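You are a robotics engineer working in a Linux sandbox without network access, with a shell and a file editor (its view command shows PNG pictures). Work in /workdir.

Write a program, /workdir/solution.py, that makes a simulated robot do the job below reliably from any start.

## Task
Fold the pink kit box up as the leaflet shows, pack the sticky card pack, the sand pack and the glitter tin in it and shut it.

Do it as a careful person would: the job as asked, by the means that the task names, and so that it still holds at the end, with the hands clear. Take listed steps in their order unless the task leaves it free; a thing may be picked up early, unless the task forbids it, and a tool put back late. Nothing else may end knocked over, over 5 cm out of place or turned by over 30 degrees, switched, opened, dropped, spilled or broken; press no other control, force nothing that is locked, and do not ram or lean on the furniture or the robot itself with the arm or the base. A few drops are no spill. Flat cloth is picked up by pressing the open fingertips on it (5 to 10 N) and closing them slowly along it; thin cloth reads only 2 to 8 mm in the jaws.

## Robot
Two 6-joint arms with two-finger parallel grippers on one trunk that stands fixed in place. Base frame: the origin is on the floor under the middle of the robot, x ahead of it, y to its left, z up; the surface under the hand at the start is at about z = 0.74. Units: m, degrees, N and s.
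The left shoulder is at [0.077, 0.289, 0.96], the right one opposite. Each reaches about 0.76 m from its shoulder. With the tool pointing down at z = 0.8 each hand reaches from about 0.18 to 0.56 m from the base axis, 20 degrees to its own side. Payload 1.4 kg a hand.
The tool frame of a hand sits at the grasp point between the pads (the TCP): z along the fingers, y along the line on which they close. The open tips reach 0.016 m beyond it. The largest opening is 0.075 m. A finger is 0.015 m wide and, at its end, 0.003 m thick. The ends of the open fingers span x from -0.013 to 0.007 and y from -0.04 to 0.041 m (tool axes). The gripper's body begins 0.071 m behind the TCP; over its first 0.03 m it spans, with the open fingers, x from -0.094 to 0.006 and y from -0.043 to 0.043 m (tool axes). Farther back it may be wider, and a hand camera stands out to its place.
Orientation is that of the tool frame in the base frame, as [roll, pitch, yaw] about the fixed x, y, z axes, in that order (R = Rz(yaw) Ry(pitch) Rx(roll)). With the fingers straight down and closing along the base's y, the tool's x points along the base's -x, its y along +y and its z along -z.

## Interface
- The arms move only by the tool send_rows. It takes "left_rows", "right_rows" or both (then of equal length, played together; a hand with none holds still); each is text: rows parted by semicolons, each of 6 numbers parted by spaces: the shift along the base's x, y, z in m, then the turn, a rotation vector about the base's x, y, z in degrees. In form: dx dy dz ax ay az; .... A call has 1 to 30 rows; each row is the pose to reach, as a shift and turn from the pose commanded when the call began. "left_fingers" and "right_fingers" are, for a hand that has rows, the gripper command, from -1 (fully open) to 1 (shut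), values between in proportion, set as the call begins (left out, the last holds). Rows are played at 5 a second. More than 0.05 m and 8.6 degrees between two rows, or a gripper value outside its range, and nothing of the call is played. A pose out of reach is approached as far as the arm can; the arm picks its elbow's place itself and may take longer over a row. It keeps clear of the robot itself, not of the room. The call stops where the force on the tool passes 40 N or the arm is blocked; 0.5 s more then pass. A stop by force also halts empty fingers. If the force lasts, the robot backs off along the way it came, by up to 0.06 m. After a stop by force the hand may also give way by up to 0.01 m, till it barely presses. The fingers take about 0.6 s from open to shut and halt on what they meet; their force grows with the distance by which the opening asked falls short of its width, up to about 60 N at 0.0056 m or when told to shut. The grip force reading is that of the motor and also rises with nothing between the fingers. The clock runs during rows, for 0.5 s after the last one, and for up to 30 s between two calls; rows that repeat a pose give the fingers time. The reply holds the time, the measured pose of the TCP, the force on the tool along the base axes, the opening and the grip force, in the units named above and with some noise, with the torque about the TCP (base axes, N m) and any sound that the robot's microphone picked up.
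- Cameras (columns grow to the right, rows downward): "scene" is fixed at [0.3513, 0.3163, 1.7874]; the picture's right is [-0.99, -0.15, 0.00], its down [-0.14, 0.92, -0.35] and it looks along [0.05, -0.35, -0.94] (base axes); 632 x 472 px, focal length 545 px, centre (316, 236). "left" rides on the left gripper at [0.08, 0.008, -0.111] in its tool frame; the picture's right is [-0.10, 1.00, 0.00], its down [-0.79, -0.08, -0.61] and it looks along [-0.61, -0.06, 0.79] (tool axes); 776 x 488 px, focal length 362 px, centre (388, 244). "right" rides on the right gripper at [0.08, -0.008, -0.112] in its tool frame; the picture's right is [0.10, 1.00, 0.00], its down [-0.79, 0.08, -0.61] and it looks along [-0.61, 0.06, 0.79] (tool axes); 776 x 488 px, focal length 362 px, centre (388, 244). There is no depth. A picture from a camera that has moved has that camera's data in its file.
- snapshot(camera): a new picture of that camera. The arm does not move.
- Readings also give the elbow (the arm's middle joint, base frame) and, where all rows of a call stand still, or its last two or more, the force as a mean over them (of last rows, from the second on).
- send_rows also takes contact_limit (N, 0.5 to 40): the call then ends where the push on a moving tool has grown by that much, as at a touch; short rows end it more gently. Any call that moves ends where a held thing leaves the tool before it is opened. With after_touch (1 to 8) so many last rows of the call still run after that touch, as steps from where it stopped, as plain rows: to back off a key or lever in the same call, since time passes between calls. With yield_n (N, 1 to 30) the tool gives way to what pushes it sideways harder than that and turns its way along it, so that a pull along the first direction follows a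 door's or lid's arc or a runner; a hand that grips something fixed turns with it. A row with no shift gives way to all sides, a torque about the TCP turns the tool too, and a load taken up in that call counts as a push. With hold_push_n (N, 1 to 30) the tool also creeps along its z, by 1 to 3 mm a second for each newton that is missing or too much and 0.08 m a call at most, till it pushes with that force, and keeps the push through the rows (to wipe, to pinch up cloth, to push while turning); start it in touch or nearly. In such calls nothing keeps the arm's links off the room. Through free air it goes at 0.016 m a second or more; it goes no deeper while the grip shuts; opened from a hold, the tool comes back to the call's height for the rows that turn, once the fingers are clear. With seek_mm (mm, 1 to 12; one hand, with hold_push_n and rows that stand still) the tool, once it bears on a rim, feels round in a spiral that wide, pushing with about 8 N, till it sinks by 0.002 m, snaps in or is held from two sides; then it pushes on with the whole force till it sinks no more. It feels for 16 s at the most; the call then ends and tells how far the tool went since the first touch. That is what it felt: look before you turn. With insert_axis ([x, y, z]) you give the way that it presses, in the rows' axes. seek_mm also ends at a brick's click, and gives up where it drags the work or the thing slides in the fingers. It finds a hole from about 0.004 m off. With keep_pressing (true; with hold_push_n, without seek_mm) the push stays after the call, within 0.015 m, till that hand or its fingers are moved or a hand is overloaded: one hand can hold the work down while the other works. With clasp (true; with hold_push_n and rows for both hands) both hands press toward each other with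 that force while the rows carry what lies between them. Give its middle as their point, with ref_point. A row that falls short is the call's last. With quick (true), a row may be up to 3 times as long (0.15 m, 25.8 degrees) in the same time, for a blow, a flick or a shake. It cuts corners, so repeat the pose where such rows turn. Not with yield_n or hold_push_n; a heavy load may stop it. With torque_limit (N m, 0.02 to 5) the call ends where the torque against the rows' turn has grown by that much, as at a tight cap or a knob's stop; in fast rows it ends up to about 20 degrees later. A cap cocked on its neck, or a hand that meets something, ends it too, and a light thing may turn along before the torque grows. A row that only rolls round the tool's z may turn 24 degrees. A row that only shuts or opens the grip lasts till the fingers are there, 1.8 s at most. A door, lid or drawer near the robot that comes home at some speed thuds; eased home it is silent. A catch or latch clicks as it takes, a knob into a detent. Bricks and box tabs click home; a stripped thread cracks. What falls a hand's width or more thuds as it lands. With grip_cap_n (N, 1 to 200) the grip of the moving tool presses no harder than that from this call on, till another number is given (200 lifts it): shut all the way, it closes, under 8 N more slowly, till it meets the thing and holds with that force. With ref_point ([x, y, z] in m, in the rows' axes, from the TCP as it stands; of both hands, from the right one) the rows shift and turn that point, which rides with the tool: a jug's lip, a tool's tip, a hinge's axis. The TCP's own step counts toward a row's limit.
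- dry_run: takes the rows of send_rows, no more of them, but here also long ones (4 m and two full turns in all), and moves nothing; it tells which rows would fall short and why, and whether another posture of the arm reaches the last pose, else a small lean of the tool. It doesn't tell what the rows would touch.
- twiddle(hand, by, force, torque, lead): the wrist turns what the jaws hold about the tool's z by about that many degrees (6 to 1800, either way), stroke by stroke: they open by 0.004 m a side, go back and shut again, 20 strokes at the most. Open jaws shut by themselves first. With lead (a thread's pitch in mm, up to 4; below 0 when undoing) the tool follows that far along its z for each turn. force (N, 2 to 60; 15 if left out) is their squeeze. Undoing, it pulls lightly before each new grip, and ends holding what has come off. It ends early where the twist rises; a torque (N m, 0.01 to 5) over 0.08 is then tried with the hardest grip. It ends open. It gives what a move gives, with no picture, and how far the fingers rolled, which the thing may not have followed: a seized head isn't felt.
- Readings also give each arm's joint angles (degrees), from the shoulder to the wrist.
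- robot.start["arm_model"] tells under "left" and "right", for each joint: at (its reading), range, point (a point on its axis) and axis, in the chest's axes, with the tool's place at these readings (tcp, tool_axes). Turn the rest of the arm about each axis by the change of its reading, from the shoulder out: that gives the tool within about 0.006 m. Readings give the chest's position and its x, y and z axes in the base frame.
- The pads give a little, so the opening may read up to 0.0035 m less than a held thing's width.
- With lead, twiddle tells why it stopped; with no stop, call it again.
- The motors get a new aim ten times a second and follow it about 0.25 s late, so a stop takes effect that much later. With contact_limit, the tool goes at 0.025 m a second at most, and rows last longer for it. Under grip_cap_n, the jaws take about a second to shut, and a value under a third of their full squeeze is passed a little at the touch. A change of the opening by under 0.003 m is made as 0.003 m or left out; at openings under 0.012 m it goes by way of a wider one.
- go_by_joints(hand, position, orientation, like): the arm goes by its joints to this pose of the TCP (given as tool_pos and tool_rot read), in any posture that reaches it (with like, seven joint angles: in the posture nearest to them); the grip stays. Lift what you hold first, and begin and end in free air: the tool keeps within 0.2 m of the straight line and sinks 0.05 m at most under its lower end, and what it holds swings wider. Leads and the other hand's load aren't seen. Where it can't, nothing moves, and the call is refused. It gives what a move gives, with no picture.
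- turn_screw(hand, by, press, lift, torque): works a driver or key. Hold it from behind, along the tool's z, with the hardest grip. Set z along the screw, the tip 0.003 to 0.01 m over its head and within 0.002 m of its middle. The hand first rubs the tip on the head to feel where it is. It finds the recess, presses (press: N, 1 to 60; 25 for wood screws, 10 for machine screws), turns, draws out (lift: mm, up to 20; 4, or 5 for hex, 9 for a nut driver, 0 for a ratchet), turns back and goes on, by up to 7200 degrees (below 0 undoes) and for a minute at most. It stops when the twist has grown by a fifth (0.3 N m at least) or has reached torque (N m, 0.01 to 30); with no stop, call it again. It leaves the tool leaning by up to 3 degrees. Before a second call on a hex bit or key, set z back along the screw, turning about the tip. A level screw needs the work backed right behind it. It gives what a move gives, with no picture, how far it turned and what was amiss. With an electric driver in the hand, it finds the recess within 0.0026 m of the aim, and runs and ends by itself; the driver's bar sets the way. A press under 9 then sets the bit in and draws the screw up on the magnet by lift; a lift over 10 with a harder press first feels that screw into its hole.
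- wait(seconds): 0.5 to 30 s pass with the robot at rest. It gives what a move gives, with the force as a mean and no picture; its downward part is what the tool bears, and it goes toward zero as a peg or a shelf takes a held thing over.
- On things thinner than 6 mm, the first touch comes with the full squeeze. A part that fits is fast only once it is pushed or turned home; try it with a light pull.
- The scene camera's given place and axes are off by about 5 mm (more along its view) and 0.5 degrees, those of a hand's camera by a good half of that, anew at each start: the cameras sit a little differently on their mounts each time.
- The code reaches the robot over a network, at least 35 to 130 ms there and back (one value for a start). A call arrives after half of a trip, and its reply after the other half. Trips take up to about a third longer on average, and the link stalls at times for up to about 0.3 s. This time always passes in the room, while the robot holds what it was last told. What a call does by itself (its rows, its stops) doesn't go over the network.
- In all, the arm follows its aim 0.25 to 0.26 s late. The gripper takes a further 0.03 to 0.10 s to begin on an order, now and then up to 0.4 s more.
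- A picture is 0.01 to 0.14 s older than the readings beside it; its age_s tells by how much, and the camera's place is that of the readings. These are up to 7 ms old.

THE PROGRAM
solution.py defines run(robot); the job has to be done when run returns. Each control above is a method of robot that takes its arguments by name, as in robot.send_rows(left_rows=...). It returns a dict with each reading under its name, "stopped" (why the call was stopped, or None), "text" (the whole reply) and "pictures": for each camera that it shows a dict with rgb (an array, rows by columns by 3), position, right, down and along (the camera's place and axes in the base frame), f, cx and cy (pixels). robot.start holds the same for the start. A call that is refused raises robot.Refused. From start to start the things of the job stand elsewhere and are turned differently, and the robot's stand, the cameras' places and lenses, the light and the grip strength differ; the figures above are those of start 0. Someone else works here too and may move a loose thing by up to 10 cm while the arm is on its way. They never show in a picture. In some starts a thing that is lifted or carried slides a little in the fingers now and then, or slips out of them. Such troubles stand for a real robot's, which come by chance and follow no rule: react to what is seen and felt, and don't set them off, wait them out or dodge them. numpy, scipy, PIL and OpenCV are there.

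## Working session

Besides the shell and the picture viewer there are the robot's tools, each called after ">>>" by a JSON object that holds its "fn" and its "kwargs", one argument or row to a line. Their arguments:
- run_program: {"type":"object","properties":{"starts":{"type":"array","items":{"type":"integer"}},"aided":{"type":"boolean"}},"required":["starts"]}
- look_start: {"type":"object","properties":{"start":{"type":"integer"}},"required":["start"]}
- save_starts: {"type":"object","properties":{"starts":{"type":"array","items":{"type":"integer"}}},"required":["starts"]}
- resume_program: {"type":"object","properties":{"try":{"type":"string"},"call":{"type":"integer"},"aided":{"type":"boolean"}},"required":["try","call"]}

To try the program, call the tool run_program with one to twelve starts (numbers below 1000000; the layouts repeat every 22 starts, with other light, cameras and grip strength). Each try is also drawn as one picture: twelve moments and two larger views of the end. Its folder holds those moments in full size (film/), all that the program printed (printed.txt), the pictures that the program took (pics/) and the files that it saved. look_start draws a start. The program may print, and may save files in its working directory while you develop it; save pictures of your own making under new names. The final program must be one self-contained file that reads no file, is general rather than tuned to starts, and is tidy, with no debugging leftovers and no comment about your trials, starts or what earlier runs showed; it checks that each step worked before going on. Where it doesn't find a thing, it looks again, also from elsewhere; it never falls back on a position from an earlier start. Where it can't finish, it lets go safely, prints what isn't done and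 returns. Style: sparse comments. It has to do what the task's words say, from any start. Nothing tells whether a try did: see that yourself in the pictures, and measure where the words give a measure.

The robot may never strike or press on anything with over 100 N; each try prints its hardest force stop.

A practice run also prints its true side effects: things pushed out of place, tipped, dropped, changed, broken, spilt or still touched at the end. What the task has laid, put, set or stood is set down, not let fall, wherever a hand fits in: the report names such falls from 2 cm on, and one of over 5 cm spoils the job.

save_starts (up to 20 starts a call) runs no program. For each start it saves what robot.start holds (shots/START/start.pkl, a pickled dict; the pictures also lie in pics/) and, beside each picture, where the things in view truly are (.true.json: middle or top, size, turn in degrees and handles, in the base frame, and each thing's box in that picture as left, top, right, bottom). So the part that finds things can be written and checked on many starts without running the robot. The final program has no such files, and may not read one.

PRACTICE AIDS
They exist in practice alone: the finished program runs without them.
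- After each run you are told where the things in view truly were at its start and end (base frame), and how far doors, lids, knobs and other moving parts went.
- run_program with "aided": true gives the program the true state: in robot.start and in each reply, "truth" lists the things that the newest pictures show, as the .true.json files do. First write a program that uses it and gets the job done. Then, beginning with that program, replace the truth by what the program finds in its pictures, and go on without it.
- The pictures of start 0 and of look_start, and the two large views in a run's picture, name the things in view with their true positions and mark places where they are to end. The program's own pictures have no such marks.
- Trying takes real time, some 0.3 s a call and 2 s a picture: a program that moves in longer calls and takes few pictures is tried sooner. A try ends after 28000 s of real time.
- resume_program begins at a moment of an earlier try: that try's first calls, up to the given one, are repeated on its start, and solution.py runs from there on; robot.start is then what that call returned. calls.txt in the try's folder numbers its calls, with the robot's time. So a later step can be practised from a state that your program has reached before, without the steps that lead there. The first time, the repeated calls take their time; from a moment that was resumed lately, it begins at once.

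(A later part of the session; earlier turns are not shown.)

```bash
cd /workdir && sed -n 276,500p src/g_fold.py
```

```text
        arm.move(*[grip.pose(flat.tipped(opposite, 34 * (1 - t)), 12 + 76 * t).lifted(4) for t in np.linspace(.2, 1, 5)],
                 grip.pose(flat, 48).lifted(4), step=.02)
        self.release(arm, 30, 40)

    def fold_sides(self):
        lower, higher = sorted(self.angle(name + 'side') for name in NAME.values())
        if lower > 6 or higher > 30:
            return self.stroke(MIDDLE)
        ease, plan = self.lever_plan(self.box)
        if ease < 2:
            return self.drag(lambda box: self.lever_plan(box)[0] or -8 * abs(cos(box.yaw())), (0, -25, 25, -45, 45, -65, 65))
        self.lever(*plan)

    def open_ears(self):
        return [(s, end) for end, s in product((1, -1), NAME) if self.angle(NAME[s] + END[end] + 'ear') < 72]

    def fold_ears(self):
        s, end = self.open_ears()[0]
        arm = self.right if end > 0 else self.left
        self.bring(MIDDLE)
        self.take(Grip(self.other(arm), s, -end, 30, -40 if end > 0 else 30), 8)

        def pushing(angle, off=5):
            return on_ear(self.box.bent({NAME[s] + 'side': 88}), s, end, angle, off)
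        self.reach(arm, lambda: pushing(-11, 14).lifted(45), 0)
        arm.move(pushing(-11, 14), *map(pushing, np.linspace(-11, 159 + 2 * end, 18)))
        self.expect({NAME[s] + END[end] + 'ear': 90})
        self.link.wait(2.5)
        arm.move(*map(pushing, (135, 115, 95, 75)), pushing(75).lifted(50))
        self.release(self.other(arm))

    def front_locked(self):
        return self.angle('front wall') > 80 and self.angle('wall top') + self.angle('inner wall') > 150

    def lift_under(self, holder, arm, axes, outside, inside, lift):
        """The holder lifts the box, the other hand's shut fingers go under its end, and the box is set down on them."""
        held = holder.aim
        self.reach(arm, lambda: self.box.aim((0, outside, 70), axes), 0)
        holder.move(held.lifted(lift), step=.02, holding=True)
        arm.move(self.box.aim((0, outside, 8), axes))
        arm.settle()
        arm.move(self.box.aim((0, inside, 8), axes))
        holder.move(held.moved(), held, step=.01)

    def raise_front(self):
        """Stands the front wall up, with the left hand behind it; gives how far the inner wall is rolled over."""
        arm, holder = self.left, self.right
        raised, rolled = self.angle('front wall'), self.angle('wall top') + self.angle('inner wall')
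        if raised > 25 and rolled > 35:
            self.reach(arm, lambda: backing_front(self.box, 35).back(45), 62)
            arm.move(backing_front(self.box, 35), backing_front(self.box, 0).moved(force=self.box.R[:, 1] * 5), step=.012)
            self.expect({'front wall': 86})
            return 105 if rolled > 85 else 75
        if raised < 25:
            self.lift_under(holder, arm, from_front(57), -195, -150, 40)
        else:
            self.reach(arm, lambda: behind_front(self.box, raised - 15).back(40), 0)
        arm.move(*[behind_front(self.box, angle) for angle in range(15, 91, 15) if angle > raised - 25], step=.02)
        self.expect({'front wall': 86, 'wall top': 6, 'inner wall': 6})
        self.look(arm, holder, moved=3)
        return 0

    def fold_front(self):
        self.bring(MIDDLE)
        self.take(Grip(self.right, 1, 1, 30, 30), 8)
        self.roll_in(self.raise_front())

    def roll_in(self, start):
        arm = self.left
        self.expect(*FRONT_WALLS)
        for angle in range(start, 166, 15):
            aim, gap = rolling(self.box, angle)
            arm.move(aim, grip=gap, step=.006)
        for _ in range(3):
            if self.seat_tabs():
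                break
        self.release(arm, 30, 50)
        self.release(self.right)
        self.note_lock()

    def seat_tabs(self):
        """Squeezes the tabs over their slots, then eases the grip so that it drags them down; tells if they caught."""
        arm, closed = self.left, rolling(self.box, 180)[0]
        closed = closed.lifted(min(0, arm.where()[2] - closed.p[2]) * 1000)
        for pull, cap in ((4, 30), (10, 50), (16, 50)):
            arm.move(closed.pressing(-pull), grip=0, grip_cap_n=cap)
            arm.grip(0)
            if arm.gap() < 10:
                break
        closed = closed.lifted((arm.where()[2] - closed.p[2]) * 1000)
        arm.move(closed, closed.pressing(22))
        for cap in (24, 18, 15, 12, 9):
            if not self.tabs_home():
                arm.grip(0, grip_cap_n=cap)
        arm.move(closed.lifted((arm.where()[2] - closed.p[2]) * 1000), grip=0, grip_cap_n=4)
        arm.grip(0)
        return arm.gap() < 11

    def note_lock(self):
        if self.tabs_home():
            self.fast = set(LOCKED)
            self.box = self.box.bent(LOCKED)
            self.otherwise.clear()

    def press_tabs(self):
        arm = self.left

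        def on_top():
            return self.box.aim((0, -65.5, 47), frame(-UP, X))
        self.bring(MIDDLE, slack=3)
        self.reach(arm, lambda: on_top().lifted(35), 0)
        landed = self.land(arm, on_top())
        for push in (12, 19, 25, 30, 34):
            if not self.tabs_home():
                arm.move(*[landed.pressing(push)] * 3)
        arm.move(landed, landed.lifted(40))
        self.note_lock()

    def tabs_home(self):
        return self.link.sounds.count('click') >= 2

    def raise_back(self):
        arm = self.right
        self.hold_at(MIDDLE, 8)
        self.lift_under(self.left, arm, from_behind(55, 25), 300, 255, 35)
        arm.move(*[behind_lid(self.box, *angles, 143, 1.6) for angles in (
            (12, 8), (30, 13), (45, 14), (60, 15), (75, 16), (90, 18), (70, 10))],
                 behind_lid(self.box, 45, 2, 143, 0), behind_lid(self.box, 28, 0, 143, 0), step=.025)
        self.expect({'back wall': 36, 'lid': 2})
        arm.move(arm.aim.back(50))
        self.release(self.left, 30, 50)

    def bend(self, pose, start, peak, rest):
        """The right hand takes a panel of the lid, bends it over and lets it come back."""
        arm = self.right
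        self.reach(arm, lambda: pose(start).back(50), 32 if start < 45 else 18)
        arm.move(pose(start).back(35))
        arm.move(pose(start), step=.02)
        arm.settle()
        self.pinch(arm)
        arm.move(*map(pose, np.linspace(start, peak, 12)[1:]))
        self.link.wait(2.5)
        arm.move(*map(pose, np.linspace(peak, rest, 5)))
        self.release(arm, 24, 45)

    def open_wings(self):
        return [s for s in NAME if self.angle(NAME[s] + 'lid wing') < 73]

    def fold_wings(self):
        if self.angle('back wall') < 16:
            return self.raise_back()
        s = self.open_wings()[0]
        wing = NAME[s] + 'lid wing'
        self.hold_at(WING_PLACE[s], 16)
        self.bend(lambda angle: on_wing(self.box, s, angle), max(20, self.angle(wing)), 156, 88)
        self.expect({wing: 87})
        self.release(self.left, 30, 50)

    def fold_flap(self):
        if self.angle('back wall') < 16:
            return self.raise_back()
        self.hold_at(MIDDLE, 8, -25)
        self.bend(lambda angle: on_flap(self.box, np.interp(angle, [0, 90], [self.angle('back wall'), 20]), angle),
                  self.angle('lid flap'), 122, 70)
        self.expect({'lid flap': 69, 'back wall': 28})
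        self.release(self.left, 30, 50)

    def shut(self):
        arm, backer = self.left, self.right
        self.bring(MIDDLE)
        self.reach(arm, lambda: on_rim(self.box, 40), 10)
        arm.move(self.land(arm, on_rim(self.box)).moved(force=self.box.R @ [0, 5, -20]))
        held = arm.aim

        def under_lid():
            return behind_lid(self.box, max(self.angle('back wall') - 14, 8), 0, 112, 0)
        self.reach(backer, lambda: under_lid().back(50), 0)
        box = self.box
        backer.move(under_lid(), *[behind_lid(box, *angles, 112) for angles in ((35, 6), (50, 10), (62, 12))], step=.025)
        backer.move(*[spanning(box, *angles, 4) for angles in ((60, 8), (75, 12), (90, 16), (90, 32), (90, 45))], step=.012, grip=66)
        backer.move(backing(box, force=[0, -2, -4]), step=.008)
        self.expect({'back wall': 90, 'lid': 45})
        arm.move(held.moved(), on_rim(box, 10), on_rim(box, 14, -105), step=.015)
        above = tucking(box, 90, 135, 22, -9)
        arm.move(above.moved(box.R @ [0, -.07, .02]), grip=42)
        self.look(arm, moved=5)
        box, backed = self.box, backer.aim
        above = tucking(box, 90, 135, 22, -9)
        arm.move(above.lifted(20))
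        arm.move(above, tucking(box, 89, 157, 20), step=.01)
        arm.settle()
        for angle, beyond, push in ((157, 8, 2), (157, 2, 4), (157, -4, 5), (162, -5, 5), (167, -5, 5), (168, 14, 0)):
            aim = tucking(box, 88, angle, beyond, push=push)
            self.link.together((arm, backer), [(aim if push else aim.pressing(3), backed.moved(force=box.R[:, 1] * -max(push, 1)))], .006)
        self.box = Box(box.at((0, -7, 0)), box.R, box.angles)
        self.expect({'back wall': 89, 'lid': 90, 'lid flap': 91, 'wall top': 89, 'inner wall': 90})
        arm.move(on_lid(self.box, 14, 22).pressing(3), step=.005)
        self.press_home(22)
        backer.move(backing(box, 84), backing(box, 84).back(50))
        arm.move(on_lid(self.box, 50, 22), step=.015)

    def press_home(self, finger):
        """The left hand presses the lid till it lies level with the walls."""
        arm, level = self.left, on_lid(self.box, 0, finger)
        for push in range(4, 32, 3):
            arm.move(*[level.pressing(push)] * 2, step=.005)
            if arm.where()[2] < level.p[2] + .0005:
                break
        self.link.wait(2)

    def press_lid(self):
        self.reach(self.left, lambda: on_lid(self.box, 55), 0)
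        self.left.move(on_lid(self.box, 20))
        self.press_home(0)
        self.expect({'back wall': 89, 'lid': 91})
        self.left.move(on_lid(self.box, 50), step=.015)
        self.pressed = True

    def lid_gap(self):
        """By how many degrees the lid stands open."""
        return 180 - self.angle('back wall') - self.angle('lid')

    def tucked(self):
        return self.angle('back wall') > 80 and self.lid_gap() < 11
```

```bash
cd /workdir && cat src/h_pack.py src/e_sight.py
```

```text
# Where the items wait while the box is folded, and their places in it: x and y in mm, and their turn.
WAITING = [(.3, .39), (.41, .38), (.33, .5), (.44, .49), (.34, -.45), (.45, -.46), (.33, -.56)]
SLOTS = {SAND: (40, 6, 90), CARDS: (-25, -16, 0), TIN: (-26, 38, 0)}


def holding(place, spin, lean, tilt=0):
    """The fingers round an item that lies at x, y, its yaw and its floor."""
    x, y, yaw, floor = place
    return Aim([x, y, floor + .0045 + .003 * abs(sin(lean)) + .028 * abs(sin(tilt))],
               rot_z(yaw + spin) @ rot_x(tilt) @ rot_y(lean) @ frame(-UP, X))


def item_balls(name, place):
    """Balls of the item's height that fill it."""
    length, width, height = ITEMS[name][0]
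    reach = np.subtract([length, width], height) / (2.8 if name == TIN else 2)
    points = np.array(list(product(np.linspace(-1, 1, 6) * reach[0], np.linspace(-1, 1, 4) * reach[1], [height / 2])))
    return points @ rot_z(place[2]).T / 1000 + [*place[:2], place[3]]


class Job(Folder):
    """Moves the items, and takes the steps in their order."""

    def spot(self, name, view, centre, reach):
        """Looks for an item on the table and in the box."""
        for floor in (TABLE, TABLE + CARD / 1000):
            found = search_item(view, name, np.array(centre), reach, floor)
            if found:
                inside = np.all(abs(self.box.local(np.r_[found[:2], floor])[:2]) < (76, 69))
                self.items[name] = (*found, TABLE + inside * CARD / 1000)
                self.link.far = max(FAR, *[place[0] + .06 for place in self.items.values()])
                return True
        return False

    def peer(self, at, arms):
        """A hand's picture of a place on the table."""
        target, options = np.r_[at[:2], TABLE], []
        for arm, distance, tilt, azimuth, roll in product(arms, (.24, .3), (0, 15, 30), (0, -60, 60, 180), (0, -50, 50, -100, 100)):
            aim = watching(arm.hand, target, distance, leaning(arm.hand, target, tilt, azimuth, roll))
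            ease = arm.ease([aim], 75, self.other(arm).body(), 0)
            if ease > 0:
                room_left = np.min(self.box.distance(arm.posed(aim, 75)[1]) - RADII)
                options.append((min(ease, 12, 400 * room_left) - tilt / 8 - 30 * distance - abs(roll) / 40, arm, aim))
        if not options:
            raise Failed('no hand can look there')
        _, arm, aim = best(options)
        self.go(arm, aim, 75)
        arm.settle()
        return self.sight.view(arm)

    def nearest(self, at):
        return self.left if at[1] > -.05 else self.right

    def locate(self, name):
        """Finds an item, from close by if it was seen before, else from all sides; ends with a close look."""
        for _ in range(2):
            if name in self.items:
                at = self.items.pop(name)
                if self.spot(name, self.peer(at, [self.nearest(at)]), at[:2], .12) and norm(np.subtract(self.items[name], at)[:2]) < .06:
                    return
            if name not in self.items:
                self.search(name)
        if name not in self.items:
            raise Failed('the %s isn\'t seen' % name)

    def search(self, name):
        for arm in self.arms:
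            self.go(arm, self.aside(arm))
        if self.spot(name, self.sight.view(), (.44, 0), (.26, .56)):
            return
        for at in product((.35, .52), (.3, 0, -.3, .48, -.5)):
            with suppress(Failed):
                view = self.peer(at, [self.nearest(at)])
                self.go(view.arm, self.aside(view.arm))
                if self.spot(name, view, at, .16):
                    return

    def clearance(self, name, points, radii):
        """How far these balls keep from the box and the other items."""
        gaps = [np.min(cdist(points, item_balls(other, place)) - radii[:, None]) - .009
                for other, place in self.items.items() if other != name]
        return min(gaps + [np.min(self.box.distance(points) - radii) if self.angle('left side') > 30 else 1])

    def item_route(self, name, arm, grasp, goal):
        """Places that carry the item to its goal as low as it can go, with their merit."""
        start, found = np.array(self.items[name]), (-np.inf, None)
        vias = [(start + goal)[:2] / 2] + [self.box.at((x, y, 0))[:2] for x, y in product((145, -145), (30, 120))]
        for via, pace in product(vias, (1, .4, 2.5)):
            legs = np.cumsum([0, norm(via - start[:2]), norm(goal[:2] - via)])
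            merit, route = -15 * legs[2], []
            for t in np.linspace(0, 1, int(legs[2] / .025 + abs(goal[2] - start[2]) / 20) + 3):
                place = np.array([*(np.interp(t * legs[2], legs, each) for each in zip(start, via, goal)),
                                  start[2] + (goal[2] - start[2]) * t ** pace, TABLE])
                for lift in (.03, .062, .1, .14, .18, None):
                    if lift is None or merit - 100 * lift < found[0]:
                        break
                    aim = holding(place + [0, 0, 0, lift], *grasp)
                    if arm.ease([aim], ITEMS[name][0][1], least=0) > 0 and self.clearance(
                            name, np.vstack([arm.posed(aim, ITEMS[name][0][1])[1], item_balls(name, place + [0, 0, 0, lift])]),
                            np.r_[RADII, [.009] * 24]) > .009:
                        route.append(place + [0, 0, 0, lift])
                        break
                if not route or norm(route[-1][:3] - place[:3]) > 0:
                    break
            else:
                route = np.array(route)
                route[:, 3] = np.max([np.r_[route[1:, 3], 0], route[:, 3], np.r_[0, route[:-1, 3]]], 0)
                found = best([found, (merit - 100 * (route[:, 3].max() - TABLE), route)])
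        return found

    def transfer_plan(self, name, goals):
        """The best hand, grasp and route that take the item to one of the goals."""
        place, width = self.items[name], ITEMS[name][0][1]
        options = []
        for arm, spin, lean, tilt in product(
                self.arms, range(0, 360, 30 if name == TIN else 180), (0, 12, 24, 36, 48, -12), (0, 10, -10)):
            pick = holding(place, spin, lean, tilt)
            ease = min(arm.ease([pick, pick.lifted(35)], width + 18, least=0), 12)
            if ease <= 0:
                continue
            ease = min(ease, 8 + 1000 * self.clearance(name, arm.posed(pick, width + 14)[1], RADII))
            for merit, (x, y, yaw, floor) in goals:
                for change in np.arange(-270, 271, 30) if yaw is None else (yaw - place[2]) % 180 + np.array([-360, -180, 0, 180]):
                    goal = np.array([x, y, place[2] + change, floor])
                    put = holding(goal, spin, lean)
                    value = merit - abs(lean) / 8 - abs(tilt) / 2 - abs(change) / 50
                    if abs(change) <= 270 and (end := arm.ease([put, put.lifted(60)], width, least=0)) > 0:
                        end = min(end, 8 + 1000 * self.clearance(name, arm.posed(put, width + 7)[1], RADII))
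                        options.append((value + min(ease, end), arm, (spin, lean), tilt, goal))
        for _, arm, grasp, tilt, goal in ranked(options)[:12]:
            route = self.item_route(name, arm, grasp, goal)[1]
            if route is not None:
                return arm, grasp, tilt, goal, route
        return None

    def transfer(self, name, arm, grasp, tilt, goal, route):
        width, place = ITEMS[name][0][1], self.items[name]
        self.rest(self.other(arm))
        self.go(arm, holding(route[0], *grasp, tilt).lifted(15), min(75, width + 24))
        arm.settle()
        if self.spot(name, self.sight.view(arm), place[:2], .12):
            seen = np.array(self.items[name])
            seen[2] = place[2] + (name != TIN) * wrap(2 * (seen[2] - place[2])) / 2
            if norm((seen - place)[:2]) > .02 or abs(seen[2] - place[2]) > 12:
                raise Failed('the %s has been moved' % name)
            place = seen
        elif place[3] == TABLE:
            raise Failed('the %s has gone from its place' % name)
        pick = holding(place, *grasp, tilt)
        arm.move(pick.lifted(26), grip=min(75, width + 18))
        arm.settle()
        arm.move(pick, step=.012)
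        arm.grip(0, grip_cap_n=14)
        self.pinch(arm, width - 6, width + 5)
        try:
            arm.move(pick.lifted(15), *[holding(each, *grasp) for each in route], step=.03, holding=True)
        finally:
            self.items[name] = (*arm.where()[:2], goal[2], goal[3])
        put = holding(goal, *grasp)
        arm.settle()
        arm.move(put.lifted(8), step=.015, holding=True)
        arm.settle()
        arm.move(put.lifted(-1), step=.004)
        arm.grip(width + 7, grip_cap_n=200)
        arm.move(put.lifted(60))
        self.items[name] = tuple(goal)

    def in_the_way(self):
        return [name for name in ITEMS if name not in self.items
                or ZONE[0, 1] - .06 < self.items[name][1] < ZONE[1, 1] + .06]

    def park(self, name):
        here, others = self.items[name][:2], [place[:2] for other, place in self.items.items() if other != name]
        plan = self.transfer_plan(name, [
            (-15 * norm(np.subtract(at, here)), (*at, None, TABLE)) for at in WAITING
            if at[1] * here[1] > -.02 and all(norm(np.subtract(at, each)) > .105 for each in others)])
        if plan is None:
            return self.draw(name)
        self.transfer(name, *plan)

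    def draw(self, name):
        """Slides an item that no hand can grip towards the middle of a hand's reach, under a fingertip."""
        x, y, yaw, floor = self.items[name]
        arm, top = self.nearest((x, y)), np.array([x, y, floor + ITEMS[name][0][2] / 1000])
        way = unit([.42 - x, .36 * SIDE[arm.hand] - y, 0])
        ease, axes = self.dragging(arm, [top, top + way * .09], (0, -50, 50, -100, 100))
        if ease < -4 or floor > TABLE:
            raise Failed('no hand can take the %s' % name)
        self.go(arm, Aim(top, axes).lifted(50), 0)
        start = self.land(arm, Aim(top, axes))
        arm.move(start.pressing(6), start.moved(way * .09, 3 * way - 6 * UP), start.moved(way * .09), step=.012)
        arm.move(arm.aim.lifted(50))
        self.items[name] = (*(top + way * .07)[:2], yaw, floor)

    def clear_table(self):
        name = self.in_the_way()[0]
        self.locate(name)
        if name in self.in_the_way():
            self.park(name)

    def unpacked(self):
        def packed(name):
            corners = self.box.local(footprint(name, *self.items[name][:3]))[:, :2]
            return np.all(corners > (-69, -52)) and np.all(corners < (69, 66))
        return [name for name in SLOTS if name not in self.items or not packed(name)]

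    def pack(self):
        name = self.unpacked()[0]
        self.bring(MIDDLE)
        self.locate(name)
        x, y, yaw = SLOTS[name]
        plan = self.transfer_plan(name, [(0, (*self.box.at((x, y, 0))[:2], None if name == TIN else self.box.yaw() + yaw,
                                              TABLE + CARD / 1000))])
        if plan is None:
            return self.park(name)
        self.transfer(name, *plan)
        self.inspect()
        self.locate(name)

    def steps(self):
        """Each step: what it does, what is left of it, and how many tries it has."""
        return [
            ('put the items out of the way', self.clear_table, self.in_the_way, 9),
            ('fold the sides', self.fold_sides, self.open_sides, 9),
            ('fold the ears', self.fold_ears, self.open_ears, 9),
            ('roll the front wall in', self.fold_front, lambda: not self.front_locked(), 4),
            ('press its tabs home', self.press_tabs, lambda: not self.tabs_home(), 2),
            ('raise the back wall', self.raise_back, lambda: self.angle('back wall') < 20, 3),
            ('fold the wings', self.fold_wings, self.open_wings, 6),
            ('fold the flap', self.fold_flap, lambda: self.angle('lid flap') < 55, 3),
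            ('pack the items', self.pack, self.unpacked, 9),
            ('shut the lid', self.shut, lambda: not self.tucked(), 3),
            ('press the lid home', self.press_lid, lambda: not self.pressed or self.lid_gap() > 6, 3)]

    def attempt(self, step):
        try:
            step()
        except Failed:
            self.let_go()
        with suppress(Failed):
            self.inspect()

    def work(self):
        """Gives the steps that aren't done."""
        steps = self.steps()
        for k, (_, step, left, tries) in enumerate(steps):
            for _ in range(tries):
                if left():
                    self.attempt(step)
            if left():
                return [name for name, *_ in steps[k:]]
        return []


def run(robot):
    job = Job(robot)
    left = [name for name, *_ in job.steps()]
    try:
        job.survey()
        left = job.work()
    except (Failed, robot.Refused) as trouble:
        print('Stopped:', trouble)
        with suppress(robot.Refused):
            job.let_go()
    print('Not done: ' + ', '.join(left) if left else 'The box is folded, packed and shut.')


FIXED = np.full(6 + len(CREASES), .001)


def share(box, views):
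    shown, matched = agreement(box, views)
    return matched.sum() / max(shown.sum(), 25)


def merit(box, views):
    shown, matched = agreement(box, views)
    return np.sum(matched - .6 * shown)


def doubtful(box, views, creases, least):
    """Whether the views bear out less than this part of what hangs on the creases."""
    panels = MOVES[:, [CREASES.index(crease) for crease in creases]].any(1)
    shown, matched = [each[panels].sum() for each in agreement(box, views)]
    return shown >= 8 and matched < least * shown


class Sight:
    """Takes the pictures, and learns from views of the flat blank how the arms and the cameras truly stand."""

    def __init__(self, link, arms):
        self.link, self.arms, self.balance = link, arms, {}
        scene = link.robot.start['pictures']['scene']
        self.scene = np.array(scene['position']), np.transpose([scene[axis] for axis in ('right', 'down', 'along')])
        # Both arms' errors, the scene camera's shift and turn, and the blank's pose.
        self.state = np.r_[ERROR_MEAN, ERROR_MEAN, np.zeros(9)]
        self.spread = np.diag(np.r_[ERROR_SD, ERROR_SD, 4, 4, 7, .4, .4, .4, 1, 1, 1] ** 2)

    def error(self, arm, state):
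        return state[26 * self.arms.index(arm):][:26]

    def camera(self, arm, q, state):
        if arm is None:
            return self.scene[0] + state[52:55] / 1000, turn(state[55:58]) @ self.scene[1]
        return camera_pose(arm.hand, q, self.error(arm, state))

    def blank(self, state):
        return Box.lying(*state[58:60] / 1000, state[60])

    def view(self, arm=None):
        name, q = (arm.hand, arm.flexed()) if arm else ('scene', None)
        view = View(self.link.robot.snapshot(camera=name)['pictures'][name], *self.camera(arm, q, self.state),
                    np.vstack([each.body() for each in self.arms]), np.tile(RADII, 2), self.balance.get(name))
        self.balance[name], view.arm, view.q = view.balance, arm, q
        return view

    def slopes(self, residual, state):
        miss = residual(state)
        return miss, np.transpose([(miss - residual(state + step)) * 100 for step in np.eye(len(state)) / 100])

    def update(self, residual, noise):
        state = self.state
        for _ in range(3):
            miss, J = self.slopes(residual, state)
            miss = miss + J @ (state - self.state)
            weight = np.linalg.inv(J @ self.spread @ J.T + noise)
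            gain = self.spread @ J.T @ weight
            state = self.state + gain @ miss
        if miss @ weight @ miss > 60:
            return False
        self.state, self.spread = state, self.spread - gain @ J @ self.spread
        for arm in self.arms:
            arm.error = self.error(arm, state)
            arm.aim = Aim(*true_pose(arm.hand, arm.wanted, arm.error), point=ZERO)
        return True

    def place_blank(self, box):
        self.state[58:] = *box.centre[:2] * 1000, box.yaw()
        self.spread[58:], self.spread[:, 58:] = 0, 0
        self.spread[58:, 58:] = np.diag([900, 900, 50])

    def learn(self, view):
        """Learns from where a view shows the blank; tells whether it did show it about there."""
        blank = self.blank(self.state)

        def residual(state):
            now, (position, axes) = self.blank(state), self.camera(view.arm, view.q, state)
            return np.r_[(now.at(blank.local(view.position)) - position) * 1000,
                         turn_of(now.R @ blank.R.T @ view.axes @ axes.T)]
        view.position, view.axes = view.given = self.camera(view.arm, view.q, self.state)
        J = self.slopes(residual, self.state)[1]
        sd = np.sqrt(np.diag(J @ self.spread @ J.T)).clip(max=[12] * 3 + [3] * 3) + np.repeat([4, .8], 3)
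        if view.arm and sd[3:].max() > 2.2:
            seen = search_box(view, blank, .06, blank.yaw() + np.arange(-12, 13, 3))
            view.given = blank.at(seen.local(view.position)), blank.R @ seen.R.T @ view.axes
        information = fit_box(blank, [view], FIXED, [sd], 10)[2][-6:, -6:]
        noise = np.linalg.inv(information + np.diag((3 * sd) ** -2)) + np.diag(np.repeat([.4, .1], 3) ** 2)
        return share(blank, [view]) > .6 and self.update(residual, noise)

    def learn_mount(self, arm, views):
        """Learns from the open fingers' tips how the camera sits on the hand."""
        def tips(state):
            at, axes = camera_mount(arm.hand, self.error(arm, state))
            points = (np.array([[.0048, -.0399, .0149], [.0048, .0399, .0149]]) - at) @ axes
            return points[:, :2] / points[:, 2:] * views[0].f + views[0].middle
        seen = finger_tips(views, tips(self.state))
        self.update(lambda state: (seen - tips(state)).ravel(), np.eye(4) * .7)

    @staticmethod
    def find(guess, views, otherwise, fast, moved):
        """The box as the views show it, or None. Creases that aren't fast may stand in one of the other ways."""
        def fit(box, changed, moved):
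            sd = [.01 if crease in fast else 10 if crease in changed else
                  4 if crease == 'back wall' and box.angles[crease] > 10 else 1.5 for crease in CREASES]
            shakes = [np.repeat([1.5, .06] if view.arm is None else [.7, .12] if view is views[0] else [2, .4], 3)
                      for view in views]
            return fit_box(box, views, np.r_[moved, moved, .3, .4, .4, moved / 2, sd], shakes)[0]

        def better(*boxes):
            return max(boxes, key=lambda each: merit(each, views))
        changed = set().union(*otherwise)
        box = fit(guess, changed, moved)
        if share(box, views) < .6 and not all(view.arm for view in views):
            for view in views:
                view.position, view.axes = view.given
            found = [fit(search_box(view, guess, .16, guess.yaw() + np.arange(-60, 61, 5)), changed, 6) for view in views]
            box = fit(better(box, *found), changed, 2)
        for angles in otherwise:
            if doubtful(box, views, angles, .8):
                box = better(box, fit(box.bent(angles), angles, 2))
        for crease in CREASES:
            least = .85 if crease in changed else .45 * (box.angles[crease] < 60)
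            if crease not in fast and doubtful(box, views, [crease], least):
                other = fit(search_crease(box, views, crease, range(-15, 131, 3)), (), 2)
                box = other if merit(other, views) > merit(box, views) + 3 else box
        return box.level() if share(box, views) > .55 else None
```

```bash
cd /workdir && cat dev.py sm.py; cat tmp/x3.py
```

```text
import sys,pickle,time,traceback,os,importlib
sys.path.insert(0,'/workdir')
import kit
from kit import *
np.set_printoptions(precision=1,suppress=True,linewidth=250)
class S: quiet=False;tries=[];verbose=False;fails=0;most=4;n=0;truth={};shown={};job=None;off=np.zeros(3);out=None;t=0;pics=[];finds=0;stop=None;last=None
def log(*a): print(*a,file=S.out,flush=True)
def short(n): return ''.join(w[0] for w in n.split())
def I(v): return '['+' '.join('%d'%round(x) for x in v)+']'
def caller():
    return '>'.join('%s:%d'%(f.name,f.lineno) if k==0 else f.name for k,f in enumerate([f for f in traceback.extract_stack()[::-1] if f.filename.endswith('kit.py') and f.name not in('play','move','follow','together','heard','attempt','work','run','wait')][:2]))
def changes():
    s=''
    for n,t in S.truth.items():
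        if 'now' in t: v=np.array([t['now']]);tol=2
        elif n=='pink kit box' or n in ITEMS: v=np.r_[np.array(t['centre'])*1000,t['yaw'],t['tilt']];tol=2.5
        else: continue
        if n not in S.shown or abs(wrap(v-S.shown[n])).max()>=tol:
            if n in S.shown or len(v)>1 or abs(v[0])>2: s+=' %s=%s'%(short(n) if n!='pink kit box' else 'BOX','%d'%round(v[0]) if len(v)==1 else I(v))
            S.shown[n]=v
    return s
class Tap:
    def __init__(s,r): s.r=r;s.Refused=r.Refused;s.start=r.start
    def __getattr__(s,name):
        def call(**kw):
            r=getattr(s.r,name)(**kw);S.n+=1
            if r.get('truth'):
                S.fresh={t['name'].replace('pink kit box ',''):t for t in r['truth']};S.truth.update(S.fresh)
            if name=='snapshot': S.pic=r['pictures'][kw['camera']];return r
            S.t=r['time'];S.last=(name,[h for h in SIDE if h+'_rows' in kw],r);return r
        return call
def heard(self,reply,f=Link.heard):
    f(self,reply);name,hands,r=S.last;j=S.job;who=caller();ch=changes();s=''
    for a in j.arms:
        if a.hand in hands and j.box:
            s+=' %s e%s F%s g%.1f'%(a.hand[0].upper(),I(j.box.R.T@(a.where()-a.aim.p)*1000),I(j.box.R.T@a.force()),a.gap())
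            if norm(a.where()-a.aim.p)>.012: s+=' q%s miss%s'%(I(a.joints()),a.joints()-a.wanted)
    if hands and (d:=apart(j.left.body(),j.right.body()))<.004: s+=' APART %.0f'%(d*1000)
    x=(' STOP '+r['stopped'].replace('; the commanded pose is now the measured one','').replace('stopped in ','')[:80] if r.get('stopped') else '')+(' HEARD %s'%r['heard'] if r.get('heard') else '')+''.join(' SHORT '+l for l in r['text'].split('\n') if 'short by' in l)
    big=any(a.hand in hands and j.box and (norm(a.where()-a.aim.p)>.008 and not who.startswith('go:') or norm(a.force()-a.aim.force)>17) for a in j.arms)
    if x and S.quiet: log("#%d"%S.n,who+x)
    if S.quiet: return
    if ch or x or big or S.verbose and not who.startswith(('go:','settle')): log('#%d'%S.n,who+s+ch+x)
Link.heard=heard
def view(self,arm=None,f=Sight.view):
    v=f(self,arm);v.n=S.n;v.robot=np.vstack([a.body() for a in self.arms]);v.meta={k:x for k,x in S.pic.items() if k!='rgb'};return v
Sight.view=view
def pack_view(v): return dict(n=v.n,cam=v.arm.hand if v.arm else 'scene',given=v.given,robot=v.robot,balance=v.balance,meta=v.meta,q=v.q)
def err(box):
    t=S.truth.get('pink kit box')
    if not t: return ''
    return 'err%s %.0f'%(I(box.R.T@(box.centre-t['centre']-S.off)*[1000,1000,0])[:-3]+']',wrap(box.yaw()-t['yaw']))+''.join(' %s%+.0f'%(short(n),box.angles[n]-t['now']) for n,t in S.fresh.items() if n in box.angles and 'now' in t and abs(box.angles[n]-t['now'])>4)
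def find(self,guess,views,otherwise,fast,moved,f=Sight.find):
    t0=time.time();pv=[pack_view(v) for v in views];box=f(guess,views,otherwise,fast,moved);changed=set().union(*otherwise)
    pickle.dump(dict(guess=guess,views=pv,otherwise=list(otherwise),fast=set(fast),moved=moved,truth=dict(S.truth),fresh=list(getattr(S,'fresh',[])),off=S.off,box=box),open('find_%d.pkl'%S.n,'wb'))
    if box is None: log('#%d LOOK FAILED'%S.n,caller());return box
    log('#%d look'%S.n,''.join(p['cam'][0] for p in pv),'%.2f'%share(box,views),'moved%s %.1f'%(I(guess.local(box.centre)[:2]),wrap(box.yaw()-guess.yaw())),err(box),*['%s=%.0f'%(short(n),box.angles[n]) for n in changed if not S.truth],'%.1fs'%(time.time()-t0) if time.time()-t0>2 else '',changes());return box
Sight.find=find
def learn(self,v,f=Sight.learn):
    pv=pack_view(v);g=self.camera(v.arm,v.q,self.state);b=self.blank(self.state);ok=f(self,v)
    pickle.dump(dict(guess=b,views=[pv],truth=dict(S.truth)),open('learn_%d.pkl'%S.n,'wb'))
    log('#%d learn'%S.n,pv['cam'],ok,'%.2f'%share(b,[v]),(v.position-g[0])*1000,turn_of(v.axes@g[1].T),changes());return ok
Sight.learn=learn
def spot(self,name,v,centre,reach,f=Job.spot):
    ok=f(self,name,v,centre,reach);t=S.truth.get(name)
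    pickle.dump(dict(name=name,views=[pack_view(v)],centre=centre,reach=reach,box=self.box,truth=dict(S.truth),off=S.off),open('spot_%d.pkl'%S.n,'wb'))
    log('#%d spot'%S.n,short(name),v.arm and v.arm.hand,*([I(np.array(self.items[name])*[1000,1000,1,1000])]+(['err',I((np.array(self.items[name][:2])-t['centre'][:2]-S.off[:2])*1000),'%.0f'%(wrap(2*(self.items[name][2]-t['yaw']))/2)] if t else []) if ok else ['NONE']),changes());return ok
Job.spot=spot
class Halt(Exception): pass
def save(j):
    j.link.wait(.5);r=j.link.robot;j.link.robot=None;j.__dict__.pop("steps",0)
    pickle.dump((j,{k:getattr(S,k) for k in('n','truth','off','shown')}),open('state_%d.pkl'%S.n,'wb'));j.link.robot=r
def attempt(self,step):
    save(self);log('=== #%d %s  t=%.0f real=%.0f'%(S.n,step.__name__,S.t,time.time()-S.t0),I([*self.box.centre[:2]*1000,self.box.yaw()]))
    if step.__name__==S.stop or S.fails>=S.most or S.tries.count(step.__name__)>=dict(fold_ears=6,fold_sides=6,clear_table=6,pack=6,fold_wings=4).get(step.__name__,2): raise Halt
    S.tries.append(step.__name__)
    def logged():
        try: step()
        except Failed as e:
            log('!!! FAILED',e,'>'.join('%s:%d'%(f.name,f.lineno) for f in traceback.extract_tb(e.__traceback__)[1:]));S.fails+=1;raise
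    S.attempt(self,logged)
S.attempt=Job.attempt;Job.attempt=attempt
def main(robot,resume=None,stop=None,then=None):
    S.out=open('out.txt','w');S.t0=time.time();S.stop=stop;tap=Tap(robot)
    try:
        if resume:
            import glob
            j,d=pickle.load(open(glob.glob('/workdir/runs/%s*/state_%d.pkl'%resume)[0],'rb'));j.link.robot=tap;S.job=j
            for k,v in d.items(): setattr(S,k,v)
            m=re.search(r'=== #%d (\w+)'%resume[1],open(glob.glob('/workdir/runs/%s*/out.txt'%resume[0])[0]).read())
            if m: Job.steps=lambda s,f=Job.steps:f(s)[[x[1].__name__ for x in f(s)].index(m.group(1)):]
            j.link.last=robot.start;j.__dict__.setdefault('pressed',False);j.__dict__.setdefault('fast',set());j.link.arms=j.arms;j.link.__dict__.setdefault('far',FAR);[a.__dict__.setdefault('adrift',False) for a in j.arms]
        else:
            j=S.job=Job(tap);j.survey();t=S.truth.get('pink kit box')
            if t: S.off=(j.box.centre-t['centre'])*[1,1,0];log('gauge',S.off*1000,j.box.yaw()-t['yaw'])
            for a in j.arms: log(a.hand,a.error[:14],a.error[20:])
        log('LEFT',then(j) if then else j.work())
    except Halt: log('halted')
    except Exception: log(traceback.format_exc())
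    log('END t=%.0f real=%.0f calls=%d'%(S.t,time.time()-S.t0,S.n),' '.join('%s=%.0f'%(short(n),t['now']) for n,t in S.truth.items() if 'now' in t))
def front(tag=''):
    t=S.truth;a=S.job.left
    log('   ',tag,*['%s=%.1f'%(short(n),t[n]['now']) for n in('front wall','wall top','inner wall','left front ear','right front ear')],'grip %.0f'%S.job.link.last['left_gripper_force'])
import sys,glob,re
for R in sorted(sum((glob.glob('/workdir/runs/%s*'%p) for p in sys.argv[1:]),[])):
    try: lines=open(R+'/out.txt').read().split('\n')
    except OSError: continue
    print('##',R.split('/')[-1]);cur=None;out=[]
    def flush():
        if cur: out.append('%s %s%s'%(cur['h'],' '.join('%s=%s'%(k,v[-1] if max(v)-v[-1]<12 else '%d>%d'%(max(v),v[-1])) for k,v in cur['a'].items() if max(map(abs,v))>12),''.join(cur['x'])))
    for l in lines:
        if m:=re.match(r'=== #(\d+) (\w+)',l): flush();cur=dict(h='#%s %s'%(m[1],m[2].replace('fold_','').replace('clear_table','clr')),a={},x=[]);continue
        if cur is None: cur=dict(h='',a={},x=[])
        n=l.split(' ')[0]
        for k,v in re.findall(r' ([a-z]+)=(-?\d+)\b',l):
            if n[:1]=='#' and k not in('t','real','calls'): cur['a'].setdefault(k,[]).append(int(v))
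        if 'HEARD' in l: cur['x'].append(' ('+re.sub(r"[^a-z ]",'',l.split('HEARD')[1])[:28].strip()+')')
        if 'STOP' in l: cur['x'].append('\n    %s %s STOP%s'%(n,l.split(' ')[1],l.split('STOP')[1][:70]))
        if 'SHORT' in l: cur['x'].append('\n    %s SHORT %s'%(n,l.split('(row')[-1][:90]))
        if 'APART' in l and int(re.search(r'APART (-?\d+)',l)[1])<-3: cur['x'].append(' %s APART%s'%(n,re.search(r'APART (-?\d+)',l)[1]))
        if l.startswith('!!!'): cur['x'].append('\n    '+re.sub(r'stopped in row.*measured one','stop',l)[:150]+'\n   ')
        if 'LOOK FAILED' in l or 'NONE' in l or ' learn ' in l and 'False' in l: cur['x'].append(' [%s]'%' '.join(l.split(' ')[:5])[:32])
        if m:=re.search(r'look (\w+) ([\d.]+) .*err\[(-?\d+) (-?\d+)\] (-?\d+)((?: [a-z]+[+-]\d+)*)',l):
            big=[w for w in m[6].split() if abs(int(re.search(r'[+-]\d+',w)[0]))>9]
            if max(abs(int(m[3])),abs(int(m[4])))>6 or abs(int(m[5]))>3 or big: cur['x'].append(' [%s %s err %s %s %s %s]'%(n,m[1],m[3],m[4],m[5],' '.join(big)))
        if l.startswith(('LEFT','END','halted','Trace')) or 'Error' in l: flush();cur=None;out.append(l[:170])
    flush();print(' | '.join(o for o in out if o.strip()))
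from x2 import *
def then(self):
    S.quiet=True;arm=self.left
    for angle in (165,):
        aim, gap = rolling(self.box, angle)
        arm.move(aim, grip=gap, step=.006);st(self,angle)
    closed=rolling(self.box,180)[0]
    for cap in (20,30,45):
        arm.move(closed.moved(),closed.moved(),closed.moved(),grip=0,grip_cap_n=cap);arm.grip(0);st(self,'shut %d'%cap)
    for push in (10,20):
        arm.move(*[closed.pressing(push)]*2);st(self,'push %d'%push)
    for cap in (25,16,12,9,6):
        arm.grip(0,grip_cap_n=cap);st(self,'cap %d'%cap)
    arm.move(closed.moved());st(self,'eased')
    arm.grip(25,grip_cap_n=200);st(self,'open')
```

```bash
cd /workdir && for s in 23 24 25 26 32 33 35 36 42 28 43; do echo "## $s"; sed -n '/=== .* fold_front/,/=== .* raise_back/p' runs/083_start$s/out.txt | grep -E "seat_tabs|press_tabs|note_lock|roll_in" | grep -v look | tail -n 9 | cut -c1-170; done
```

```text
## 23
#386 roll_in:1726>fold_front L e[3 1 -3] F[-1 0 -5] g41.2 wt=90 ls=89
#387 roll_in:1726>fold_front L e[4 1 0] F[-1 1 -5] g34.8 wt=94 iw=24 lfe=94 STOP row 2 (left hand): the held thing left the tool
#389 roll_in:1726>fold_front L e[3 0 -3] F[-1 1 -2] g30.2 iw=41
#390 roll_in:1726>fold_front L e[4 1 -4] F[-3 1 5] g22.2 iw=60 lfe=91
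#391 roll_in:1726>fold_front L e[4 3 -3] F[-3 3 11] g18.2 rfe=91 wt=86 iw=75
#392 seat_tabs:1739>roll_in L e[1 -1 1] F[-1 0 11] g9.1 wt=70 iw=110
#396 grip:383>seat_tabs L e[2 -3 -2] F[-2 1 -13] g8.9 wt=74 iw=107
#398 grip:383>seat_tabs L e[2 -3 -3] F[-1 1 -14] g9.3 wt=80 iw=101
#399 grip:383>seat_tabs L e[1 -3 -3] F[-1 1 -13] g9.1 HEARD click, click
## 24
#376 roll_in:1726>fold_front L e[4 -1 1] F[-1 3 -6] g33.4 iw=26 wt=94 lfe=93 STOP row 2 (left hand): the held thing left the tool
#378 roll_in:1726>fold_front L e[3 -1 -3] F[-1 1 -2] g27.3 iw=48 lfe=91
#379 roll_in:1726>fold_front L e[3 0 -2] F[-1 3 -5] g22.9 iw=61 STOP row 2 (left hand): the held thing left the tool
#381 roll_in:1726>fold_front L e[3 3 -1] F[-1 3 0] g17.6 iw=80 wt=83 rfe=92
#382 seat_tabs:1739>roll_in L e[0 3 1] F[0 -1 4] g14.3 iw=94 wt=74
#383 grip:383>seat_tabs L e[1 1 2] F[-1 0 3] g8.8 iw=110 wt=70 rfe=90
#386 grip:383>seat_tabs L e[1 -2 -3] F[0 0 -17] g9.0 iw=108 wt=72
#388 grip:383>seat_tabs L e[1 -2 -5] F[0 0 -14] g9.2 iw=101 wt=80
#389 grip:383>seat_tabs L e[1 -2 -5] F[0 0 -14] g9.2 HEARD click, click
## 25
#390 roll_in:1726>fold_front L e[3 0 -3] F[0 0 -5] g41.5 rfe=92 wt=90
#391 roll_in:1726>fold_front L e[4 -1 -2] F[-1 2 -3] g34.8 wt=95 iw=25 lfe=92
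#392 roll_in:1726>fold_front L e[3 0 -2] F[-1 2 -5] g29.2 iw=40
#393 roll_in:1726>fold_front L e[2 -3 -3] F[0 6 17] g21.8 rfe=90 iw=58 lfe=90 STOP row 2 (left hand): the held thing left the tool
#395 roll_in:1726>fold_front L e[2 2 0] F[-2 3 3] g18.2 wt=88 iw=72
#396 seat_tabs:1739>roll_in L e[0 3 2] F[0 0 4] g14.1 wt=75 iw=94
#397 grip:383>seat_tabs L e[0 -1 2] F[0 1 7] g8.8 wt=70 iw=110
#400 grip:383>seat_tabs L e[2 -1 0] F[0 0 -25] g8.8 wt=72 iw=108
#401 grip:383>seat_tabs L e[1 -2 -2] F[0 1 -17] g9.2 wt=80 iw=100 HEARD click, click
## 26
#445 roll_in:1726>fold_front L e[2 0 -2] F[0 1 -8] g41.2 wt=90 rfe=91
#446 roll_in:1726>fold_front L e[3 0 -1] F[-1 3 -7] g34.8 ls=90 wt=95 iw=23
#447 roll_in:1726>fold_front L e[2 0 -2] F[-1 1 -5] g28.8 lfe=90 wt=92 iw=46
#448 roll_in:1726>fold_front L e[2 -1 -2] F[-1 3 0] g21.2 wt=95 iw=60 STOP row 2 (left hand): the held thing left the tool
#450 roll_in:1726>fold_front L e[3 2 0] F[-1 4 -2] g18.4 wt=92 iw=68
#451 seat_tabs:1739>roll_in L e[-1 3 2] F[0 0 2] g16.8 wt=85 iw=78
#453 seat_tabs:1739>roll_in L e[-2 -1 5] F[1 1 3] g8.4 BOX=[428 -20 743 177 1] wt=76 iw=104
#457 grip:383>seat_tabs L e[-1 -2 -4] F[0 0 -15] g9.2 wt=79 iw=102
#459 grip:383>seat_tabs L e[-1 -2 -4] F[0 0 -16] g9.2 HEARD click, click
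## 32
#396 roll_in:1726>fold_front L e[3 0 -1] F[-1 2 -4] g34.5 lfe=92 wt=92 iw=27
#397 roll_in:1726>fold_front L e[3 -1 -1] F[-1 1 -3] g27.4 lfe=90 rfe=90 iw=48 STOP row 2 (left hand): the held thing left the tool
#399 roll_in:1726>fold_front L e[3 -1 -2] F[-1 3 -7] g21.3 iw=64 STOP row 2 (left hand): the held thing left the tool
#401 roll_in:1726>fold_front L e[3 2 0] F[-1 4 -2] g17.3 wt=82 rfe=92 iw=82
#402 seat_tabs:1739>roll_in L e[1 0 2] F[0 0 4] g9.7 wt=69 rfe=90 iw=109
#406 grip:383>seat_tabs L e[2 -2 -1] F[0 0 -20] g8.8 wt=71
#408 grip:383>seat_tabs L e[1 -3 -2] F[-1 0 -17] g9.2 wt=78 iw=102
=== #423 press_tabs  t=609 real=687 [421 -22 -179]
#430 press_tabs:1768 L e[2 0 1] F[0 0 -14] g0.0 wt=81 HEARD click, click
## 33
#426 roll_in:1726>fold_front L e[2 1 -2] F[0 1 -7] g41.3 lfe=93 wt=90 iw=16
#427 roll_in:1726>fold_front L e[2 0 -2] F[-1 2 -4] g34.6 ls=90 wt=95 iw=28
#428 roll_in:1726>fold_front L e[2 1 -2] F[-1 1 -5] g29.1 lfe=90 iw=44 STOP row 2 (left hand): the held thing left the tool
#430 roll_in:1726>fold_front L e[2 0 -3] F[-2 2 1] g21.4 iw=62 STOP row 2 (left hand): the held thing left the tool
#432 roll_in:1726>fold_front L e[1 4 -1] F[-1 3 0] g18.2 wt=87 iw=74
#433 seat_tabs:1739>roll_in L e[-2 5 1] F[1 -1 -2] g16.3 wt=81 iw=85
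#435 seat_tabs:1739>roll_in L e[-1 1 2] F[1 0 8] g8.6 BOX=[419 -12 742 178 0] wt=74 iw=106
#439 grip:383>seat_tabs L e[0 -1 -2] F[0 0 -19] g9.0 wt=79 iw=102
#441 grip:383>seat_tabs L e[0 -1 -4] F[-1 0 -15] g9.3 HEARD click, click
## 35
#444 roll_in:1726>fold_front L e[2 -1 -3] F[0 3 -6] g34.7 ls=90 wt=96 iw=27
#445 roll_in:1726>fold_front L e[2 -1 -3] F[0 1 -2] g27.2 lfe=92 iw=45
#446 roll_in:1726>fold_front L e[1 -2 -2] F[-1 4 5] g21.8 iw=58 STOP row 2 (left hand): the held thing left the tool
#448 roll_in:1726>fold_front L e[1 3 0] F[-1 3 -4] g19.1 wt=90 iw=69 rfe=91
#449 seat_tabs:1739>roll_in L e[-1 5 2] F[1 -1 -6] g17.0 wt=83 iw=80
#450 grip:383>seat_tabs L e[-2 5 3] F[1 -1 -7] g16.6 wt=81 iw=83
#451 seat_tabs:1739>roll_in L e[-1 1 3] F[1 0 1] g8.5 wt=74 iw=106
#457 grip:383>seat_tabs L e[-1 -2 -3] F[1 0 -22] g9.4 wt=80 iw=100 HEARD click, click
#463 release:1302>roll_in R e[2 -1 -2] F[0 3 6] g2.2 BOX=[419 -21 742 180 0]
## 36
#352 roll_in:1726>fold_front L e[3 -1 -2] F[0 2 -8] g41.4 wt=90 lfe=94 ls=89
#353 roll_in:1726>fold_front L e[4 1 2] F[-1 3 -8] g34.6 wt=95 iw=21 STOP row 2 (left hand): the held thing left the tool
#355 roll_in:1726>fold_front L e[3 1 -2] F[-1 1 -4] g28.9 iw=40 lfe=91
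#356 roll_in:1726>fold_front L e[3 2 -3] F[-1 2 6] g23.2 iw=56
#357 roll_in:1726>fold_front L e[3 2 -1] F[-1 4 2] g17.9 wt=89 iw=72 rfe=91
#358 seat_tabs:1739>roll_in L e[0 4 2] F[0 -1 5] g17.1 wt=86 iw=77
#359 grip:383>seat_tabs L e[1 4 1] F[-1 -1 11] g16.0 wt=82 iw=82
#360 seat_tabs:1739>roll_in L e[-1 -1 3] F[0 1 12] g8.7 wt=75 iw=105
#364 grip:383>seat_tabs L e[0 -2 -2] F[0 1 -18] g9.1 wt=80 iw=100 HEARD click, click
## 42
#387 roll_in:1726>fold_front L e[3 0 -2] F[-1 1 -7] g41.3 rfe=93 wt=88 iw=15
#388 roll_in:1726>fold_front L e[3 1 2] F[-1 5 -11] g34.6 lfe=92 wt=92 iw=25 STOP row 2 (left hand): the held thing left the tool
#390 roll_in:1726>fold_front L e[3 1 -3] F[-1 0 -1] g29.1 lfe=90 fw=88 rfe=90 wt=94 iw=45 STOP row 2 (left hand): the held thing left the tool
#392 roll_in:1726>fold_front L e[3 1 -4] F[-1 1 5] g23.0 iw=59
#393 roll_in:1726>fold_front L e[4 2 -1] F[-2 2 7] g17.6 wt=83 iw=80
#394 seat_tabs:1739>roll_in L e[0 0 2] F[1 1 -2] g9.9 wt=69 iw=109
#397 grip:383>seat_tabs L e[1 -2 -2] F[0 1 -21] g9.0 wt=71
#398 grip:383>seat_tabs L e[2 -2 -2] F[0 0 -22] g9.0 wt=77 iw=103
#400 grip:383>seat_tabs L e[1 -2 -5] F[0 0 -17] g9.3 wt=80 iw=100 HEARD click, click
## 28
#407 seat_tabs:1739>roll_in L e[0 1 1] F[0 -1 0] g8.7 wt=70 iw=110 STOP row 2 (right hand): the force on the tool passed its limit at 40 N (the readings
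!!! FAILED stopped in row 2 (right hand): the force on the tool passed its limit at 40 N (the readings are from after the stop); the commanded pose is now the measured on
#434 roll_in:1726>fold_front L e[-1 0 -4] F[1 -1 -4] g41.1 BOX=[423 -22 741 177 0] iw=71 lfe=89 fw=81
#435 roll_in:1726>fold_front L e[0 1 -3] F[0 0 -4] g35.7 wt=55 iw=78 fw=83 ls=88
#436 roll_in:1726>fold_front L e[-1 3 -5] F[0 -1 -1] g28.9 wt=66 fw=86
#437 roll_in:1726>fold_front L e[0 5 -4] F[0 0 2] g22.9 wt=70 iw=86
#438 roll_in:1726>fold_front L e[0 5 -3] F[-1 2 5] g15.3 wt=75 iw=95 fw=89
#439 seat_tabs:1739>roll_in L e[-1 3 2] F[0 0 0] g8.7 wt=69 iw=111
#451 release:1304>roll_in L e[-4 0 -2] F[1 0 6] g29.6 wt=52 iw=65 lfe=85 fw=52 rfe=86
## 43
#389 roll_in:1726>fold_front L e[4 -1 -1] F[-1 3 0] g21.4 rfe=90 wt=95 iw=60 lfe=90 STOP row 2 (left hand): the held thing left the tool
#391 roll_in:1726>fold_front L e[4 2 1] F[-1 5 0] g18.2 wt=90 iw=70
#392 seat_tabs:1739>roll_in L e[1 3 3] F[0 0 5] g17.3 wt=88 iw=74
#393 grip:383>seat_tabs L e[0 3 3] F[0 0 4] g16.3 wt=84 iw=80
#394 seat_tabs:1739>roll_in L e[0 0 6] F[0 1 3] g8.7 wt=71 iw=109
=== #415 press_tabs  t=615 real=668 [424 -23 179]
#423 press_tabs:1768 L e[2 -2 0] F[0 1 -18] g0.0 iw=107
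=== #432 press_tabs  t=639 real=691 [422 -23 179]
#443 press_tabs:1768 L e[4 -2 -2] F[-1 0 -26] g0.0 iw=105
```

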